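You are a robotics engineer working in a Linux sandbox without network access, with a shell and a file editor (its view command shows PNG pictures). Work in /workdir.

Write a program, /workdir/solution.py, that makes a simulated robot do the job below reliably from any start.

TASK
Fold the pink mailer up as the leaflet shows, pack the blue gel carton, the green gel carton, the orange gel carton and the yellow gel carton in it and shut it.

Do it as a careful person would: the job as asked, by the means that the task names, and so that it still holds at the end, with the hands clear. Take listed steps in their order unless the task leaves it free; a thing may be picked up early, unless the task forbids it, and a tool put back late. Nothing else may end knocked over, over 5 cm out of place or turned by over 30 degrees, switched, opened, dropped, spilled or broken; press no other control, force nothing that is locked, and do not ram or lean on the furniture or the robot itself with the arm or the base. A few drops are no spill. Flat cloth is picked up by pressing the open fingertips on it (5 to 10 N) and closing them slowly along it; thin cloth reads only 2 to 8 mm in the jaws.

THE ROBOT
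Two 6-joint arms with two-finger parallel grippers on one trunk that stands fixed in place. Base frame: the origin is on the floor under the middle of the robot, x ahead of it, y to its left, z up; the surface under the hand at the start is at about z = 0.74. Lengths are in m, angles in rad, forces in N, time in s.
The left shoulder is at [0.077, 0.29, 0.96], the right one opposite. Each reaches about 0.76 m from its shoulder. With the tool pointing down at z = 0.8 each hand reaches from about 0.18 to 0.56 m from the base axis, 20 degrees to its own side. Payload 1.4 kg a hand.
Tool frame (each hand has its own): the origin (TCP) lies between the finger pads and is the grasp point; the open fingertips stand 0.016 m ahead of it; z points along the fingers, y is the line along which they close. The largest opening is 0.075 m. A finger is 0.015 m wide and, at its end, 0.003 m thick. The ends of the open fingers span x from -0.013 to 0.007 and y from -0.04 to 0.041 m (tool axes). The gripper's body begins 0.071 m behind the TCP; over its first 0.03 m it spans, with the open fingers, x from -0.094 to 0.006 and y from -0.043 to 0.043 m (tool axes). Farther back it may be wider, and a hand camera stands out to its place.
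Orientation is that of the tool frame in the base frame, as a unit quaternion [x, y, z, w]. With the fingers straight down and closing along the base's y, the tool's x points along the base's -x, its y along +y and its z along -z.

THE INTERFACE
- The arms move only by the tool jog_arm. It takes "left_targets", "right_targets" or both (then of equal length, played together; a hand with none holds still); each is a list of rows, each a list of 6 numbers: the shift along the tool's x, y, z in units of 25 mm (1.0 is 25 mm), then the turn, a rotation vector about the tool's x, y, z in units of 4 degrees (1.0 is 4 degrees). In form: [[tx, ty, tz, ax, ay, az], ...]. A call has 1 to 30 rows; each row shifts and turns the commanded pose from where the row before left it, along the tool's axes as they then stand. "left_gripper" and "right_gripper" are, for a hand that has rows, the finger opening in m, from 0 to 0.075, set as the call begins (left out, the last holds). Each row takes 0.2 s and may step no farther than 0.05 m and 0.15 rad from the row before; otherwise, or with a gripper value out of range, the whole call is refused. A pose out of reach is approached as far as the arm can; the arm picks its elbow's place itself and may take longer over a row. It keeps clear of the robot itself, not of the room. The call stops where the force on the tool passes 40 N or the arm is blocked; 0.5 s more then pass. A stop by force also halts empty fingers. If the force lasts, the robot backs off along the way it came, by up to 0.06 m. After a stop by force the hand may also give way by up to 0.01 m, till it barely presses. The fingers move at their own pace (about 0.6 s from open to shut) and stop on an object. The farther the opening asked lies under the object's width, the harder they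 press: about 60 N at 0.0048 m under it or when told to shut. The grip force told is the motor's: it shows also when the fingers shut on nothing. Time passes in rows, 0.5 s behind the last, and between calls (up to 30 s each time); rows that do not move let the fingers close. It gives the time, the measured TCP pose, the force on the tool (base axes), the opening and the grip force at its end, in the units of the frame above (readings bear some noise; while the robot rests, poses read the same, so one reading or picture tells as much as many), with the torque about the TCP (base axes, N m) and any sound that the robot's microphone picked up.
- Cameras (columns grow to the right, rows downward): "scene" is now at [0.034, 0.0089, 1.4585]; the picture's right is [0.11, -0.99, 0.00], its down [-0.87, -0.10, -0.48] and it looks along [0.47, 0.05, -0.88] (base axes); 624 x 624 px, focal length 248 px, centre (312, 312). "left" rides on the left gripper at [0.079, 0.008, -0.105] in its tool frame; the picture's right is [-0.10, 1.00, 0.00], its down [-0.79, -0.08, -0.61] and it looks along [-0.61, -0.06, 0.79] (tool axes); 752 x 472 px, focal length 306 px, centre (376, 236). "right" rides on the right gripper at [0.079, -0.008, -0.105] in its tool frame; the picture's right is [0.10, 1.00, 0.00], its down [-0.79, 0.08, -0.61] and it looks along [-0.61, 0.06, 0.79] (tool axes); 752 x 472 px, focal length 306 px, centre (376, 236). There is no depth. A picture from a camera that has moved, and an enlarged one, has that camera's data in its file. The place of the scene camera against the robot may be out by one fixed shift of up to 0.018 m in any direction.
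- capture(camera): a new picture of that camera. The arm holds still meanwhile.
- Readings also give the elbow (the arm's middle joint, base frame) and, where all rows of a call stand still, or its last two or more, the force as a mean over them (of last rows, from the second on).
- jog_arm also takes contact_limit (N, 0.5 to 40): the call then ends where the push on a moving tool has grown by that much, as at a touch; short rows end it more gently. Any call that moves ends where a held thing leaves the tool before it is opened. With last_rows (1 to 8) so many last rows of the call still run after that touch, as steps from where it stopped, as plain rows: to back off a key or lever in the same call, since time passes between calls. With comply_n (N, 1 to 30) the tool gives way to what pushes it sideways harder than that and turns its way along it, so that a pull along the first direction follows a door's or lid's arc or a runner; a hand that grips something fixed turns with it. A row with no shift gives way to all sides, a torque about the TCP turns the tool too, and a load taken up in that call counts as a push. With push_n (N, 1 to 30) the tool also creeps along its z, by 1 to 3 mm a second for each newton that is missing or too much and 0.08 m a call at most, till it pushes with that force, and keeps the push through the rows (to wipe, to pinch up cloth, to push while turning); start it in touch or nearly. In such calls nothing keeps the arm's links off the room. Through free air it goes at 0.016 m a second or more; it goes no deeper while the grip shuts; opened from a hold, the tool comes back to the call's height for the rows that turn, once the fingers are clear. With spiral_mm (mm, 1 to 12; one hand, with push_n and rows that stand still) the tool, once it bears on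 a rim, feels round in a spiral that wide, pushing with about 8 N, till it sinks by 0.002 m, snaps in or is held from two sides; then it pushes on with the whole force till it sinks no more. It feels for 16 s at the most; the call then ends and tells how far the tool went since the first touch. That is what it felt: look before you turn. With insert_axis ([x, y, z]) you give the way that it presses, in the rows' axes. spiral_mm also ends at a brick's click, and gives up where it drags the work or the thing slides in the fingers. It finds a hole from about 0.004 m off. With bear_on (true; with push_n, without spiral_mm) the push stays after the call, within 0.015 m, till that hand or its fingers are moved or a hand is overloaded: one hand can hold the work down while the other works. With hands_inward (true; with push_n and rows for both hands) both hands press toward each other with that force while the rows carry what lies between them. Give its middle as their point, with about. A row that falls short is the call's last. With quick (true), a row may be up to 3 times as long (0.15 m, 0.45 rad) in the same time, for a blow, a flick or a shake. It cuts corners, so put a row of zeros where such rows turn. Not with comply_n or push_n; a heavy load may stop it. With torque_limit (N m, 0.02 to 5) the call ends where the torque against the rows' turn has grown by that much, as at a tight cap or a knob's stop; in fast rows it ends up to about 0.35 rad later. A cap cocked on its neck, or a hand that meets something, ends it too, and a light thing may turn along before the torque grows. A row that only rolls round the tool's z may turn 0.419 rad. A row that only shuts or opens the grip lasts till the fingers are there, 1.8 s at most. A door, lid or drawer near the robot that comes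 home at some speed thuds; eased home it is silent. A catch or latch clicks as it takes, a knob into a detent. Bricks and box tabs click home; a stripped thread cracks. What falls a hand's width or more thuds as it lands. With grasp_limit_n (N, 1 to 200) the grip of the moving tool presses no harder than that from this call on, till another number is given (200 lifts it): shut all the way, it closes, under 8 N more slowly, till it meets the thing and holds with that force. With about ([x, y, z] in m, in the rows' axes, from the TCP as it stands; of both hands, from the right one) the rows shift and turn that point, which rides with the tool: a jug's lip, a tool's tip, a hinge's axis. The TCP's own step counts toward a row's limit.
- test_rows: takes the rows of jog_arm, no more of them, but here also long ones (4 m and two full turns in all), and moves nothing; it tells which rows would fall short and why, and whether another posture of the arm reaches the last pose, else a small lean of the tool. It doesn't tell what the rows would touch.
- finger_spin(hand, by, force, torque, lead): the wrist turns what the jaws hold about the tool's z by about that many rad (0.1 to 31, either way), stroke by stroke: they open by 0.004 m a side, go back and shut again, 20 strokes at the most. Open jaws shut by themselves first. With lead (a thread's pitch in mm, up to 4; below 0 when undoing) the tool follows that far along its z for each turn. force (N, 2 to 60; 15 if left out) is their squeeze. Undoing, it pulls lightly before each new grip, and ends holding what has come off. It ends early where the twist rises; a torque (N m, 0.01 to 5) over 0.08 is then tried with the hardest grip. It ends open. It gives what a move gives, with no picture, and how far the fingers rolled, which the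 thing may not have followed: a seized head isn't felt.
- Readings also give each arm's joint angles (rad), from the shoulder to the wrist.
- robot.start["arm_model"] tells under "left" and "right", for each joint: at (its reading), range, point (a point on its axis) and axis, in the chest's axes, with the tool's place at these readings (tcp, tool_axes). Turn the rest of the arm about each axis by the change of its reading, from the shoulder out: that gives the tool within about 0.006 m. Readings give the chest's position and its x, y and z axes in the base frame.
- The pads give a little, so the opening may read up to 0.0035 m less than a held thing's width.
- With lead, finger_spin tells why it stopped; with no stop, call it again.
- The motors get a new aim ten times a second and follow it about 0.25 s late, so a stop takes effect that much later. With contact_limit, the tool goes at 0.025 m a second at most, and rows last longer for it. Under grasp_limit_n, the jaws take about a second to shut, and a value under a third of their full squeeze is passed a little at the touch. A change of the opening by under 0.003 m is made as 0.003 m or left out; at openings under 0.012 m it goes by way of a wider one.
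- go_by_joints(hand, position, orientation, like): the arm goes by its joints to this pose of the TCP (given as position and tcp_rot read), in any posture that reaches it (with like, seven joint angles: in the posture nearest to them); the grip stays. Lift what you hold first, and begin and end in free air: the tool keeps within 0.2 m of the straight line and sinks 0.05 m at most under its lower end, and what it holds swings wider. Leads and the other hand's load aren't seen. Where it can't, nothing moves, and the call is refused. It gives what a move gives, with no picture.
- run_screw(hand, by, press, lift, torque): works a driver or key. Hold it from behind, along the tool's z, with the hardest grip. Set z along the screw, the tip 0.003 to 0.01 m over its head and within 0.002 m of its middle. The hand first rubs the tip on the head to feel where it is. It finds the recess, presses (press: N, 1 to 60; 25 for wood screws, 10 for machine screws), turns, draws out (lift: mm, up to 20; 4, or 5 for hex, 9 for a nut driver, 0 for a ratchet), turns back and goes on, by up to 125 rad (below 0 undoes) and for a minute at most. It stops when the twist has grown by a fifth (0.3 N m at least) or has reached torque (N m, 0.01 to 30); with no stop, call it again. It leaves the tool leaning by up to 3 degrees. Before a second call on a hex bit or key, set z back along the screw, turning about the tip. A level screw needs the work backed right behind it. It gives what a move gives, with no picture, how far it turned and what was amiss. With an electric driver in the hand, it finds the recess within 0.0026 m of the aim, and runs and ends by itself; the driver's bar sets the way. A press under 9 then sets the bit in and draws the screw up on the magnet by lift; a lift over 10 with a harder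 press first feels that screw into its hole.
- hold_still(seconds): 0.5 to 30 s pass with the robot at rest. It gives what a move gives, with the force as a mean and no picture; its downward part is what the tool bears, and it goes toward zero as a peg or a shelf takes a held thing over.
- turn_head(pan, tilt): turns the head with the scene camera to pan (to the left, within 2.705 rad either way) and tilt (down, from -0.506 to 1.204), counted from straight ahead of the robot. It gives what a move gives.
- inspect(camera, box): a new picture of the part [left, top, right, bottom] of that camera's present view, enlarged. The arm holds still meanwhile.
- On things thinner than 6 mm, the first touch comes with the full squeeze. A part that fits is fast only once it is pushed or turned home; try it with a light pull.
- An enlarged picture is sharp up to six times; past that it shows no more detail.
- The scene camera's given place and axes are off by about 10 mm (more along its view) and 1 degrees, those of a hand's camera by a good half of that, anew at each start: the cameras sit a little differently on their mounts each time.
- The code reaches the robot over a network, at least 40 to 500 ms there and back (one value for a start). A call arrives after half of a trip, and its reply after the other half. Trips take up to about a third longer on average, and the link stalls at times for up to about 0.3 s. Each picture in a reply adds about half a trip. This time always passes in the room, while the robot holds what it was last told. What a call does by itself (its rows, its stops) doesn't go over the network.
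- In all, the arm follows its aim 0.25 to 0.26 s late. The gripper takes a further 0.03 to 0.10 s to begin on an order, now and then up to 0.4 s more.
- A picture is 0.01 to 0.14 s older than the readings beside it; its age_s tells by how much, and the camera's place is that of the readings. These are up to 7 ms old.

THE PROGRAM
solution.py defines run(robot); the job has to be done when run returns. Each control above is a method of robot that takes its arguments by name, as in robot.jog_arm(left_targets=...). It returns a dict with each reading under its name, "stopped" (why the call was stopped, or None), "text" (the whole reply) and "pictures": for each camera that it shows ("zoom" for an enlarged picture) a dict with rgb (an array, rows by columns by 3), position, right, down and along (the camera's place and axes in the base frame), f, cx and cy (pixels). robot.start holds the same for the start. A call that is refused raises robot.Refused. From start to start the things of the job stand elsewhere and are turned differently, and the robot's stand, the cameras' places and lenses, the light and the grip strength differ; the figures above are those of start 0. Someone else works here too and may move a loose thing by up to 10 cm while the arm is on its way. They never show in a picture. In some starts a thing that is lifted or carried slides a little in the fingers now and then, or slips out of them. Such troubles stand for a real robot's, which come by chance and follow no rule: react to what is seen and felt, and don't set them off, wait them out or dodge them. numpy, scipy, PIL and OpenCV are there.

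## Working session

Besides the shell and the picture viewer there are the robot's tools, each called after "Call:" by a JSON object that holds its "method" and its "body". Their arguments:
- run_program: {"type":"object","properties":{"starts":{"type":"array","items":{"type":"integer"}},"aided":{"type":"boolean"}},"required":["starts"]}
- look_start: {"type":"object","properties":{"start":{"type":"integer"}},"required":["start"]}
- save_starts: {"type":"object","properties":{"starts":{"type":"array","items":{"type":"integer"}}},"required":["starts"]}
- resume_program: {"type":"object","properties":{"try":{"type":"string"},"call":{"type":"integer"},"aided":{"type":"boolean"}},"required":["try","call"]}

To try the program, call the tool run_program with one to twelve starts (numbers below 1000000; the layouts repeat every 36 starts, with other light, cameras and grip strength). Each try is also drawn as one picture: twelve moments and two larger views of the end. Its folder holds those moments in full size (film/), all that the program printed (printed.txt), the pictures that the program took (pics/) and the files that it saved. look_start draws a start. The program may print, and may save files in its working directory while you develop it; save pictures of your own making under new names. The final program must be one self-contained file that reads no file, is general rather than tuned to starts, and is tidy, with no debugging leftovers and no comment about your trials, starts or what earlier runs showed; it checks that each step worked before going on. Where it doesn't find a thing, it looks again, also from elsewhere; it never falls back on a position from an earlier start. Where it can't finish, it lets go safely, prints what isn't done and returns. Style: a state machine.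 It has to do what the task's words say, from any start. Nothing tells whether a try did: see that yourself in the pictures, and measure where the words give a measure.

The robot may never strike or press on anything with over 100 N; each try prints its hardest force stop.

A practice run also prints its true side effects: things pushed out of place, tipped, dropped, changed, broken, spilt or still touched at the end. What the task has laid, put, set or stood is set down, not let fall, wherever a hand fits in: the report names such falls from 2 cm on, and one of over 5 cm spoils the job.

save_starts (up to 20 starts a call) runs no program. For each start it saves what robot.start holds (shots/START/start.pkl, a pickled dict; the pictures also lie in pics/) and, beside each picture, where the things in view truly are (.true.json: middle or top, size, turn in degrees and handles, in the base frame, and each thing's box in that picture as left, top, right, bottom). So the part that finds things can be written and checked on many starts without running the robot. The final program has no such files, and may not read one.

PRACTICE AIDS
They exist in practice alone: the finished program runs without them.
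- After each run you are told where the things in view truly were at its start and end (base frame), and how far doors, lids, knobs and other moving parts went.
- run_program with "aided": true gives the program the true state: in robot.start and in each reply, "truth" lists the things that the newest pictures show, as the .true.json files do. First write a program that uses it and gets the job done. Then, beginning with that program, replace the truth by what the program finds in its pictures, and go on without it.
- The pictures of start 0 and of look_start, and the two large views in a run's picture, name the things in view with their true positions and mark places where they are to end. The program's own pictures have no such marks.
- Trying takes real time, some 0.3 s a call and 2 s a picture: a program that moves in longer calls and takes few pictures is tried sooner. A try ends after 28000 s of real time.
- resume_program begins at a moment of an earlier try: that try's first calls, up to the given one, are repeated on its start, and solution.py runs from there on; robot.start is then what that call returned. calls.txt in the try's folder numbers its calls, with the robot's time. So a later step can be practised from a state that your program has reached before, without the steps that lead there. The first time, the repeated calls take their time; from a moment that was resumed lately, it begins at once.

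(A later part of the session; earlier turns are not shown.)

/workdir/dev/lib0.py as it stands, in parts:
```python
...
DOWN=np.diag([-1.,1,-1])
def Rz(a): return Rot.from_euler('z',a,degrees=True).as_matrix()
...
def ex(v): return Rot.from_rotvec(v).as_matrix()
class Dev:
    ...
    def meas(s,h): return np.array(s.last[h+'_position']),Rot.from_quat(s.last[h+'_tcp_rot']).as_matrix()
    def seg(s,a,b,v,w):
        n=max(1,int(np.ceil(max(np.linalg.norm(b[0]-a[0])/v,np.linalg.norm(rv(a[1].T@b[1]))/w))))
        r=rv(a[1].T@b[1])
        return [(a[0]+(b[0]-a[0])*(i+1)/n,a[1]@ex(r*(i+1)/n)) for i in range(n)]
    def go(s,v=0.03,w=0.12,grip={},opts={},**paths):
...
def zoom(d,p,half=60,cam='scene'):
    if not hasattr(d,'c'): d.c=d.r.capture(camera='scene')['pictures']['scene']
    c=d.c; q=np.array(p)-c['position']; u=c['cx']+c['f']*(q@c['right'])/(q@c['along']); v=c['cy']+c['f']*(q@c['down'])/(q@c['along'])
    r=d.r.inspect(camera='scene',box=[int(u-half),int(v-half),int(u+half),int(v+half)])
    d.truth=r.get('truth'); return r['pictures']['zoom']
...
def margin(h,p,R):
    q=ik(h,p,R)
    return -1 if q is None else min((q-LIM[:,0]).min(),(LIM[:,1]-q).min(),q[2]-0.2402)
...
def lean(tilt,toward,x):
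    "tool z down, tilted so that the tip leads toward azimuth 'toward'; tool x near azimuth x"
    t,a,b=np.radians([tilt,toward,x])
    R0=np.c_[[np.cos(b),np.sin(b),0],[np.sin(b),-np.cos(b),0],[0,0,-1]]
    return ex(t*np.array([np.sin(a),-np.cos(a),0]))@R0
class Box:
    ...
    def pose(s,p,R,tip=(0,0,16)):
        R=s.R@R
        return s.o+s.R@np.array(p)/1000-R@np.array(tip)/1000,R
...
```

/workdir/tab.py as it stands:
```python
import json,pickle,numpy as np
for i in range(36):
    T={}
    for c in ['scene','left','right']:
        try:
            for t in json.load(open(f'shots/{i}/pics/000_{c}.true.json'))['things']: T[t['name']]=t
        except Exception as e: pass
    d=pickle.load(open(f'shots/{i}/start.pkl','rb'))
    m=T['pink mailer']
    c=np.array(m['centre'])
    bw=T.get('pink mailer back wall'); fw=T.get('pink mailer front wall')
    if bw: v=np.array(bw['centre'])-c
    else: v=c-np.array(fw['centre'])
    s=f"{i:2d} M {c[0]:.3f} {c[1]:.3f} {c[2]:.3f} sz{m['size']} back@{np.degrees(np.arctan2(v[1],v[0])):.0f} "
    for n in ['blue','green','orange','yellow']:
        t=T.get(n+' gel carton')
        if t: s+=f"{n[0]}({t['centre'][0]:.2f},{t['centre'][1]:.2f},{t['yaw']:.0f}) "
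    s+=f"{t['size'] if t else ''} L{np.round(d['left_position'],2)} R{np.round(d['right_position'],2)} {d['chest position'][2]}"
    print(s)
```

Call:
{"method": "resume_program", "body": {"try": "013_start3", "call": 31, "aided": true}}

```text
start 3: the program ran to its end; ended at 488 s after 47 calls; force stops 0; side effects: box is still touched; picture: runs/015_start3/film.png
truly, at the start (base frame, m): pink mailer middle [0.39, 0.106, 0.741], turned -77.0 degrees; blue gel carton middle [0.635, -0.099, 0.766], turned -144.0 degrees; pink mailer inside top [0.394, 0.107, 0.743], turned -77.0 degrees; green gel carton middle [0.674, -0.157, 0.766], turned -149.0 degrees; orange gel carton middle [0.712, -0.215, 0.766], turned -146.0 degrees; yellow gel carton middle [0.751, -0.274, 0.766], turned -150.0 degrees; pink mailer front wall middle [0.294, 0.083, 0.741], turned to 0.0 degrees (shut 90.0, open 0.0); pink mailer left front ear middle [0.265, 0.215, 0.741], turned to -0.0 degrees (shut 90.0, open 0.0); pink mailer left outer wall middle [0.358, 0.242, 0.741], turned to 0.0 degrees (shut 90.0, open 0.0); pink mailer right front ear middle [0.326, -0.048, 0.741], turned to -0.0 degrees (shut 90.0, open 0.0); pink mailer back wall middle [0.485, 0.128, 0.741], turned to -0.0 degrees (shut 90.0, open 0.0); pink mailer left wall top middle [0.35, 0.276, 0.741], turned to 0.0 degrees (shut 90.0, open 0.0); pink mailer right outer wall middle [0.422, -0.03, 0.741], turned to 0.0 degrees (shut 90.0, open 0.0); pink mailer right inner wall middle [0.437, -0.098, 0.741], turned to 0.0 degrees (shut 90.0, open 0.0); pink mailer left back ear middle [0.453, 0.259, 0.741], turned to 0.0 degrees (shut 90.0, open 0.0); pink mailer left inner wall middle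 [0.342, 0.309, 0.741], turned to 0.0 degrees (shut 90.0, open 0.0)
truly, at the end (base frame, m): pink mailer middle [0.388, 0.075, 0.741], turned -72.0 degrees; blue gel carton middle [0.635, -0.099, 0.766], turned -144.0 degrees; pink mailer inside top [0.392, 0.076, 0.743], turned -72.0 degrees; green gel carton middle [0.674, -0.157, 0.766], turned -149.0 degrees; orange gel carton middle [0.712, -0.215, 0.766], turned -146.0 degrees; yellow gel carton middle [0.751, -0.274, 0.766], turned -150.0 degrees; pink mailer left outer wall middle [0.344, 0.208, 0.741], turned to 0.0 degrees (shut 90.0, open 0.0); pink mailer right outer wall middle [0.423, -0.031, 0.773], turned to 83.5 degrees (shut 90.0, open 0.0); pink mailer right wall top middle [0.425, -0.035, 0.808], turned to 0.3 degrees (shut 90.0, open 0.0); pink mailer left front ear middle [0.254, 0.172, 0.742], turned to 0.0 degrees (shut 90.0, open 0.0); pink mailer right inner wall middle [0.426, -0.038, 0.842], turned to 0.1 degrees (shut 90.0, open 0.0); pink mailer left wall top middle [0.333, 0.241, 0.742], turned to -0.0 degrees (shut 90.0, open 0.0); pink mailer right front ear middle [0.339, -0.084, 0.742], turned to -0.0 degrees (shut 90.0, open 0.0); pink mailer front wall middle [0.295, 0.044, 0.741], turned to 0.0 degrees (shut 90.0, open 0.0); pink mailer right back ear middle [0.522, -0.022, 0.742], turned to 0.0 degrees (shut 90.0, open 0.0); pink mailer left inner wall middle [0.322, 0.273, 0.742], turned to 0.0 degrees (shut 90.0, open 0.0)
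truly, parts that move: pink mailer front wall turns from 90 (shut) to 0 (open) degrees: 0 at the start, 0 to 0.1 on the way, 0 at the end; pink mailer left front ear turns from 90 (shut) to 0 (open) degrees: -0 at the start, -0 to -0 on the way, 0 at the end; pink mailer left outer wall turns from 90 (shut) to 0 (open) degrees: 0 at the start, 0 to 0 on the way, 0 at the end; pink mailer right front ear turns from 90 (shut) to 0 (open) degrees: -0 at the start, -0 to -0 on the way, -0 at the end; pink mailer back wall turns from 90 (shut) to 0 (open) degrees: -0 at the start, -0 to -0 on the way, 0 at the end; pink mailer left wall top turns from 90 (shut) to 0 (open) degrees: 0 at the start, 0 to 0 on the way, -0 at the end; pink mailer right outer wall turns from 90 (shut) to 0 (open) degrees: 0 at the start, 0 to 140.9 on the way, 83.5 at the end; pink mailer right inner wall turns from 90 (shut) to 0 (open) degrees: 0 at the start, -4.2 to 1.5 on the way, 0.1 at the end
[-74.3 -31.9   5.2] [-3.1, 8.9, 24.4]
100 0 81.5 81.5 rest 48.2 48.1
100 0 82.0 82.0 rest 47.2 47.1
100 10 83.3 83.6 rest 48.8 48.8
100 30 82.3 83.0 rest 49.2 49.1
100 90 81.7 84.7 rest 48.2 48.1
150 0 135.1 135.1 rest 68.3 68.3
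150 10 137.6 138.2 rest 81.3 81.3
150 30 137.4 138.6 rest 81.9 81.9
150 90 138.4 139.1 rest 82.3 82.3
175 0 140.9 140.9 rest 82.8 82.8
175 30 140.9 140.9 rest 83.5 83.5
```

```bash
cd /workdir
cat > solution.py <<'E'
import sys,os,pickle; sys.path.insert(0,'/workdir/dev')
from lib0 import *
def run(robot):
    d=Dev(robot); b=Box(robot.start['truth']); out=[]
    away={'left':([0.2,0.55,1.0],Rz(60)@DOWN),'right':([0.2,-0.55,1.0],Rz(-60)@DOWN)}
    d.go(**away)
    robot.turn_head(pan=0.0,tilt=1.0)
    Z=[zoom(d,b.pose([0,70,0],DOWN,(0,0,0))[0],115)]
    for u,v in((130,-30),(100,200),(-130,-30),(-100,200)): Z.append(zoom(d,b.pose([u,v,0],DOWN,(0,0,0))[0],55))
    rng=np.random.default_rng(1)
    for h in('left','right'):
        n=0
        while n<14:
            az=np.degrees(np.arctan2(b.o[1]-(0.3 if h=='left' else -0.3),b.o[0]-0.06))
            R=lean(rng.uniform(0,45),az+rng.uniform(-130,130),az+180+rng.uniform(-100,100))
            p=b.o+b.R@np.array([rng.uniform(-.15,.15),rng.uniform(-.08,.15),rng.uniform(0.06,0.16)])
            path=d.seg(d.cmd[h],(p,R),0.03,0.12)
            if min(margin(h,*x) for x in path)<0.05: continue
            n+=1
            d.go(**{h:(p,R)},grip={h:0.075 if n%2 else 0.0})
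            for k in range(3):
                dp=rng.normal(size=3)*0.012; R2=ex(rng.normal(size=3)*0.04)@R
                if margin(h,p+dp,R2)>0.03: d.go(**{h:(p+dp,R2)},v=0.01)
            pic=robot.capture(camera=h)['pictures'][h]
            z=zoom(d,d.meas(h)[0],55)
            out.append((h,d.log[-1],pic,z))
        d.go(**{h:[(d.cmd[h][0]*[1,1,0]+[0,0,0.95],d.cmd[h][1])][:0]+[away[h]]})
    pickle.dump((Z,out,d.log,robot.start['truth']),open('cal.pkl','wb'))
E
```

```text
(no output)
```

Call:
{"method": "run_program", "body": {"starts": [7], "aided": true}}

```text
start 7: the program crashed; ended at 116 s after 69 calls; force stops 0; side effects: none; picture: runs/016_start7/film.png
truly, at the start (base frame, m): pink mailer middle [0.402, -0.069, 0.741], turned -71.0 degrees; blue gel carton middle [0.419, -0.454, 0.766], turned -90.0 degrees; pink mailer inside top [0.406, -0.068, 0.743], turned -71.0 degrees; green gel carton middle [0.489, -0.457, 0.766], turned -95.0 degrees; orange gel carton middle [0.559, -0.461, 0.766], turned -92.0 degrees; yellow gel carton middle [0.629, -0.465, 0.766], turned -96.0 degrees; pink mailer front wall middle [0.309, -0.1, 0.741], turned to 0.0 degrees (shut 90.0, open 0.0); pink mailer left front ear middle [0.267, 0.028, 0.741], turned to -0.0 degrees (shut 90.0, open 0.0); pink mailer left outer wall middle [0.357, 0.064, 0.741], turned to 0.0 degrees (shut 90.0, open 0.0); pink mailer left wall top middle [0.346, 0.097, 0.741], turned to 0.0 degrees (shut 90.0, open 0.0); pink mailer left inner wall middle [0.335, 0.129, 0.741], turned to 0.0 degrees (shut 90.0, open 0.0); pink mailer right front ear middle [0.353, -0.227, 0.741], turned to -0.0 degrees (shut 90.0, open 0.0); pink mailer back wall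 middle [0.495, -0.038, 0.741], turned to -0.0 degrees (shut 90.0, open 0.0); pink mailer left back ear middle [0.451, 0.09, 0.741], turned to 0.0 degrees (shut 90.0, open 0.0); pink mailer right outer wall middle [0.446, -0.202, 0.741], turned to 0.0 degrees (shut 90.0, open 0.0); pink mailer right wall top middle [0.458, -0.235, 0.741], turned to 0.0 degrees (shut 90.0, open 0.0)
truly, at the end (base frame, m): pink mailer middle [0.402, -0.069, 0.742], turned -71.0 degrees; blue gel carton middle [0.419, -0.454, 0.766], turned -90.0 degrees; pink mailer inside top [0.406, -0.068, 0.743], turned -71.0 degrees; green gel carton middle [0.489, -0.457, 0.766], turned -95.0 degrees; orange gel carton middle [0.559, -0.461, 0.766], turned -92.0 degrees; yellow gel carton middle [0.629, -0.465, 0.766], turned -96.0 degrees; pink mailer left front ear middle [0.267, 0.028, 0.742], turned to 0.0 degrees (shut 90.0, open 0.0); pink mailer left outer wall middle [0.357, 0.064, 0.742], turned to 0.0 degrees (shut 90.0, open 0.0); pink mailer left wall top middle [0.346, 0.097, 0.742], turned to 0.0 degrees (shut 90.0, open 0.0); pink mailer front wall middle [0.309, -0.1, 0.741], turned to 0.0 degrees (shut 90.0, open 0.0); pink mailer left inner wall middle [0.335, 0.129, 0.742], turned to 0.0 degrees (shut 90.0, open 0.0); pink mailer left back ear middle [0.451, 0.09, 0.742], turned to 0.0 degrees (shut 90.0, open 0.0); pink mailer back wall middle [0.495, -0.038, 0.742], turned to -0.0 degrees (shut 90.0, open 0.0); pink mailer right front ear middle [0.353, -0.227, 0.742], turned to 0.0 degrees (shut 90.0, open 0.0); pink mailer right outer wall middle [0.446, -0.202, 0.742], turned to 0.0 degrees (shut 90.0, open 0.0); pink mailer left lid wing middle [0.549, 0.108, 0.742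], turned to 0.0 degrees (shut 90.0, open 0.0)
truly, parts that move: pink mailer front wall turns from 90 (shut) to 0 (open) degrees: 0 at the start, 0 to 0 on the way, 0 at the end; pink mailer left front ear turns from 90 (shut) to 0 (open) degrees: -0 at the start, -0 to -0 on the way, 0 at the end; pink mailer left outer wall turns from 90 (shut) to 0 (open) degrees: 0 at the start, 0 to 0 on the way, 0 at the end; pink mailer left wall top turns from 90 (shut) to 0 (open) degrees: 0 at the start, 0 to 0 on the way, 0 at the end; pink mailer left inner wall turns from 90 (shut) to 0 (open) degrees: 0 at the start, 0 to 0 on the way, 0 at the end; pink mailer right front ear turns from 90 (shut) to 0 (open) degrees: -0 at the start, -0 to -0 on the way, 0 at the end; pink mailer back wall turns from 90 (shut) to 0 (open) degrees: -0 at the start, -0 to -0 on the way, -0 at the end; pink mailer left back ear turns from 90 (shut) to 0 (open) degrees: 0 at the start, 0 to 0 on the way, 0 at the end
Traceback (most recent call last):
  File "solution.py", line 20, in run
    d.go(**{h:(p,R)},grip={h:0.075 if n%2 else 0.0})
    ~~~~^^^^^^^^^^^^^^^^^^^^^^^^^^^^^^^^^^^^^^^^^^^^
  File "/workdir/dev/lib0.py", line 41, in go
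    if 'short by' in s.last['text']: raise Exception(str(notes(s.last)))
                                     ^^^^^^^^^^^^^^^^^^^^^^^^^^^^^^^^^^^
Exception: ["left hand out of reach, approached as far as the arm can: row 9 (row 9: the arm would meet the robot's body; short by 0.004 m and 0.052 rad)"]
```

```bash
cd /workdir && ls && cat dev/lib0.py && ls runs && ls runs/016_start7/pics | head -80
```

```text
dev
geo.py
pics
runs
shots
solution.py
start0
tab.py
topdown.py
import numpy as np
from scipy.spatial.transform import Rotation as Rot
np.set_printoptions(suppress=True,precision=4,linewidth=200)
DOWN=np.diag([-1.,1,-1])
def Rz(a): return Rot.from_euler('z',a,degrees=True).as_matrix()
def Ry(a): return Rot.from_euler('y',a,degrees=True).as_matrix()
def Rx(a): return Rot.from_euler('x',a,degrees=True).as_matrix()
def rv(R): return Rot.from_matrix(R).as_rotvec()
def ex(v): return Rot.from_rotvec(v).as_matrix()
class Dev:
    def __init__(s,robot,cmd=None):
        s.r=robot; s.last=robot.start; s.log=[]
        s.cmd=cmd or {h:s.meas(h) for h in('left','right')}
    def meas(s,h): return np.array(s.last[h+'_position']),Rot.from_quat(s.last[h+'_tcp_rot']).as_matrix()
    def seg(s,a,b,v,w):
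        n=max(1,int(np.ceil(max(np.linalg.norm(b[0]-a[0])/v,np.linalg.norm(rv(a[1].T@b[1]))/w))))
        r=rv(a[1].T@b[1])
        return [(a[0]+(b[0]-a[0])*(i+1)/n,a[1]@ex(r*(i+1)/n)) for i in range(n)]
    def go(s,v=0.03,w=0.12,grip={},opts={},**paths):
        P={}
        for h,pl in paths.items():
            if isinstance(pl,tuple): pl=[pl]
            a=s.cmd[h];P[h]=[]
            for b in pl:
                b=(np.array(b[0],float),b[1]); P[h]+=s.seg(a,b,v,w); a=b
        for h in P:
            for b in P[h]:
                if margin(h,*b)<0.01: raise Exception(f'infeasible {h} {b[0]} {ik(h,*b)}')
        n=max(len(p) for p in P.values())
        for h in P: P[h]+=[P[h][-1]]*(n-len(P[h]))
        for i in range(0,n,30):
            kw=dict(opts)
            for h in P:
                rows=[];a=s.cmd[h]
                for b in P[h][i:i+30]:
                    rows.append([float(x) for x in np.r_[a[1].T@(b[0]-a[0])/0.025,np.degrees(rv(a[1].T@b[1]))/4]]);a=b
                s.cmd[h]=a; kw[h+'_targets']=rows
                if h in grip: kw[h+'_gripper']=grip[h]
            s.last=s.r.jog_arm(**kw)
            s.log.append((dict(s.cmd),{k:v for k,v in s.last.items() if k not in('pictures','text')}))
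            if 'short by' in s.last['text']: raise Exception(str(notes(s.last)))
            if s.last['stopped']: print('STOPPED',s.last['stopped']); break
        return s.last
    def show(s,h,tag=''):
        p,R=s.meas(h);c=s.cmd[h]
        print(tag,h,'t',s.last['t'],'pos',p,'err mm',np.round((p-c[0])*1000,1),'rot',np.round(np.degrees(rv(R@c[1].T)),1),'F',s.last[h+'_wrist_force'],'gap',s.last[h+'_finger_gap'],s.last['stopped'])
def zoom(d,p,half=60,cam='scene'):
    if not hasattr(d,'c'): d.c=d.r.capture(camera='scene')['pictures']['scene']
    c=d.c; q=np.array(p)-c['position']; u=c['cx']+c['f']*(q@c['right'])/(q@c['along']); v=c['cy']+c['f']*(q@c['down'])/(q@c['along'])
    r=d.r.inspect(camera='scene',box=[int(u-half),int(v-half),int(u+half),int(v+half)])
    d.truth=r.get('truth'); return r['pictures']['zoom']
def angles(r):
    return ' '.join(f"{''.join(w[0] for w in t['name'].split()[2:])}={t['now']:.0f}" for t in r.get('truth',[]) if 'now' in t)+' '+' '.join(f"M{t['centre']} {t['yaw']} {t['tilt']}" for t in r.get('truth',[]) if t['name']=='pink mailer')
def settle(d,h,p,R,n=2,grip={}):
    p=np.array(p,float)
    d.go(**{h:(p,R)},grip=grip)
    for i in range(n):
        m=d.meas(h); c=d.cmd[h]
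        d.go(**{h:(c[0]+(p-m[0]),R@m[1].T@c[1])})
LIM=np.array([[-2.5,2.5],[-1.536,2.059],[0.035,3.054],[-1.536,1.536],[-1.536,1.536],[-2.059,2.059]])
def ik(h,p,R):
    B=np.array([0.06,0.3 if h=='left' else -0.3,0.96])
    W=p-R@[0.044,0,0.1666]-B
    az=np.arctan2(W[1],W[0]); L=Rz(-np.degrees(az))@R; z=L[:,2]
    pitch=np.arctan2(z[0],z[2])%(2*np.pi); yaw=np.arcsin(z[1])
    x0=np.array([np.cos(pitch),0,-np.sin(pitch)]); y0=np.cross(z,x0)
    roll=np.arctan2(L[:,0]@y0,L[:,0]@x0)
    r=np.hypot(W[0],W[1])-0.02-0.0737*np.sin(pitch); hh=W[2]-0.0737*np.cos(pitch)
    D=np.hypot(r,hh); c=(D*D-0.264**2-0.2522**2)/(2*0.264*0.2522)
    if c>1: return None
    e=np.arccos(c); q2=np.arctan2(r,hh)-np.arctan2(0.2522*np.sin(e),0.264+0.2522*np.cos(e)); q4=e+0.2402
    return np.array([az,q2,q4,pitch-q2-q4,yaw,roll])
def margin(h,p,R):
    q=ik(h,p,R)
    return -1 if q is None else min((q-LIM[:,0]).min(),(LIM[:,1]-q).min(),q[2]-0.2402)
def frame(z,x):
    z=np.array(z,float);z/=np.linalg.norm(z);x=np.array(x,float);x-=z*(x@z);x/=np.linalg.norm(x)
    return np.c_[x,np.cross(z,x),z]
def lean(tilt,toward,x):
    "tool z down, tilted so that the tip leads toward azimuth 'toward'; tool x near azimuth x"
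    t,a,b=np.radians([tilt,toward,x])
    R0=np.c_[[np.cos(b),np.sin(b),0],[np.sin(b),-np.cos(b),0],[0,0,-1]]
    return ex(t*np.array([np.sin(a),-np.cos(a),0]))@R0
class Box:
    def __init__(s,truth):
        T={t['name']:t for t in truth}; m=T['pink mailer']
        s.o=np.array(m['centre']); s.o[2]=0.74; s.R=Rz(m['yaw'])
    def pose(s,p,R,tip=(0,0,16)):
        R=s.R@R
        return s.o+s.R@np.array(p)/1000-R@np.array(tip)/1000,R
    def tip(s,pose,tip=(0,0,16)):
        return np.round(s.R.T@(pose[0]+pose[1]@np.array(tip)/1000-s.o)*1000,1)
def ang(r,key):
    for t in r.get('truth',[]):
        if 'now' in t and ''.join(w[0] for w in t['name'].split()[2:])==key: return t['now']
def notes(r): return [l for l in r['text'].split('\n') if 'reach' in l or 'short' in l or 'heard' in l or 'sound' in l or 'click' in l or 'clear' in l]
def servo(d,h,pose,n=3,v=0.01,tol=0.002):
    p,R=pose
    for i in range(n):
        m=d.meas(h); c=d.cmd[h]
        if i and np.linalg.norm(p-m[0])<tol: break
        d.go(**{h:(c[0]+(p-m[0]),R@m[1].T@c[1])},v=v)
003_start2
004_start16
005_start3
006_start7
007_start7
008_start7
009_start7
010_start7
011_start7
012_start3
013_start3
014_start3
015_start3
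016_start7
000_left.json
000_left.png
000_right.json
000_right.png
000_scene.json
000_scene.png
004_scene.json
004_scene.png
005_zoom.json
005_zoom.png
006_zoom.json
006_zoom.png
007_zoom.json
007_zoom.png
008_zoom.json
008_zoom.png
009_zoom.json
009_zoom.png
015_left.json
015_left.png
016_zoom.json
016_zoom.png
023_left.json
023_left.png
024_zoom.json
024_zoom.png
030_left.json
030_left.png
032_zoom.json
032_zoom.png
038_left.json
038_left.png
039_zoom.json
039_zoom.png
045_left.json
045_left.png
047_zoom.json
047_zoom.png
053_left.json
053_left.png
055_zoom.json
055_zoom.png
061_left.json
061_left.png
062_zoom.json
062_zoom.png
069_left.json
069_left.png
070_zoom.json
070_zoom.png
076_left.json
076_left.png
077_zoom.json
077_zoom.png
083_left.json
083_left.png
084_zoom.json
084_zoom.png
```

View /workdir/start0/pics/000_scene.png

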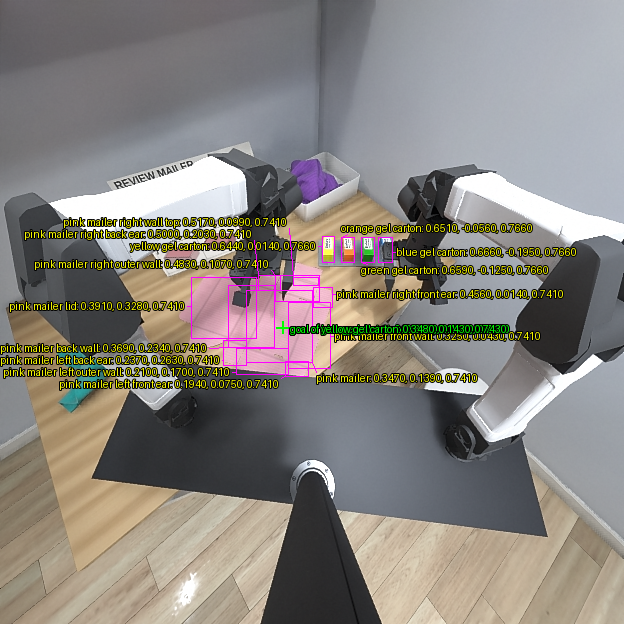

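View /workdir/runs/016_start7/pics/005_zoom.png

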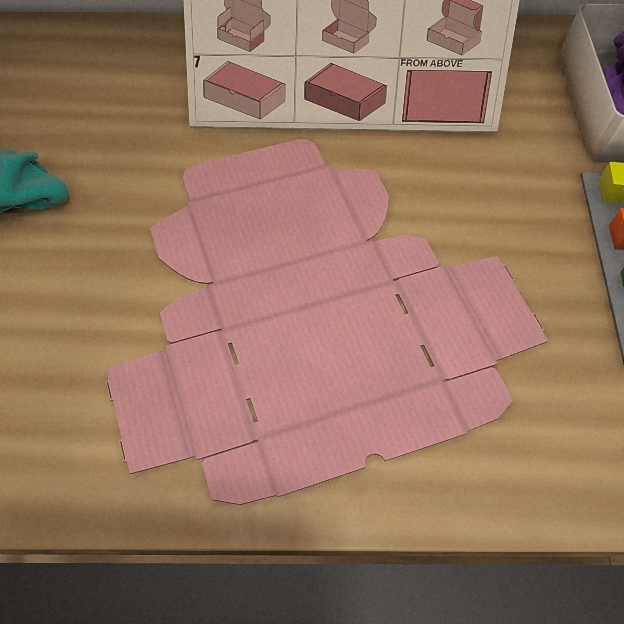

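```bash
cd /workdir && cat solution.py && cat dev/mont.py && ls runs/016_start7 && cat runs/016_start7/printed.txt | head -30 && python3 dev/mont.py 016_start7 '*_left.png' 3 && cat runs/016_start7/pics/015_left.json && python3 tab.py
```

```text
import sys,os,pickle; sys.path.insert(0,'/workdir/dev')
from lib0 import *
def run(robot):
    d=Dev(robot); b=Box(robot.start['truth']); out=[]
    away={'left':([0.2,0.55,1.0],Rz(60)@DOWN),'right':([0.2,-0.55,1.0],Rz(-60)@DOWN)}
    d.go(**away)
    robot.turn_head(pan=0.0,tilt=1.0)
    Z=[zoom(d,b.pose([0,70,0],DOWN,(0,0,0))[0],115)]
    for u,v in((130,-30),(100,200),(-130,-30),(-100,200)): Z.append(zoom(d,b.pose([u,v,0],DOWN,(0,0,0))[0],55))
    rng=np.random.default_rng(1)
    for h in('left','right'):
        n=0
        while n<14:
            az=np.degrees(np.arctan2(b.o[1]-(0.3 if h=='left' else -0.3),b.o[0]-0.06))
            R=lean(rng.uniform(0,45),az+rng.uniform(-130,130),az+180+rng.uniform(-100,100))
            p=b.o+b.R@np.array([rng.uniform(-.15,.15),rng.uniform(-.08,.15),rng.uniform(0.06,0.16)])
            path=d.seg(d.cmd[h],(p,R),0.03,0.12)
            if min(margin(h,*x) for x in path)<0.05: continue
            n+=1
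            d.go(**{h:(p,R)},grip={h:0.075 if n%2 else 0.0})
            for k in range(3):
                dp=rng.normal(size=3)*0.012; R2=ex(rng.normal(size=3)*0.04)@R
                if margin(h,p+dp,R2)>0.03: d.go(**{h:(p+dp,R2)},v=0.01)
            pic=robot.capture(camera=h)['pictures'][h]
            z=zoom(d,d.meas(h)[0],55)
            out.append((h,d.log[-1],pic,z))
        d.go(**{h:[(d.cmd[h][0]*[1,1,0]+[0,0,0.95],d.cmd[h][1])][:0]+[away[h]]})
    pickle.dump((Z,out,d.log,robot.start['truth']),open('cal.pkl','wb'))
import sys,glob
from PIL import Image,ImageDraw
run=sorted(glob.glob(f'/workdir/runs/{sys.argv[1]}*'))[-1]
pat=sys.argv[2] if len(sys.argv)>2 else 'zoom'
w=int(sys.argv[3]) if len(sys.argv)>3 else 500
fs=[f for f in sorted(glob.glob(run+'/pics/*.png')) if any(p in f.split('/')[-1] for p in pat.split(',')) and '000_' not in f]
if len(sys.argv)>4: fs=eval('fs['+sys.argv[4]+']')
n=max(1,min(len(fs),1600//w)); ims=[Image.open(f) for f in fs]
h=max(int(i.height*w/i.width) for i in ims)
W=Image.new('RGB',(w*n,h*((len(fs)+n-1)//n)))
for i,(f,im) in enumerate(zip(fs,ims)):
    im=im.resize((w,int(im.height*w/im.width)),Image.LANCZOS); ImageDraw.Draw(im).text((3,3),f.split('/')[-1][:-4],fill=(0,0,255)); W.paste(im,(w*(i%n),h*(i//n)))
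W.save('/workdir/pics/a.png')
calls.txt
film
film.png
pics
printed.txt
solution.py
Traceback (most recent call last):
  File "solution.py", line 20, in run
    d.go(**{h:(p,R)},grip={h:0.075 if n%2 else 0.0})
    ~~~~^^^^^^^^^^^^^^^^^^^^^^^^^^^^^^^^^^^^^^^^^^^^
  File "/workdir/dev/lib0.py", line 41, in go
    if 'short by' in s.last['text']: raise Exception(str(notes(s.last)))
                                     ^^^^^^^^^^^^^^^^^^^^^^^^^^^^^^^^^^^
Exception: ["left hand out of reach, approached as far as the arm can: row 9 (row 9: the arm would meet the robot's body; short by 0.004 m and 0.052 rad)"]Traceback (most recent call last):
  File "/workdir/dev/mont.py", line 9, in <module>
    h=max(int(i.height*w/i.width) for i in ims)
ValueError: max() iterable argument is empty
```

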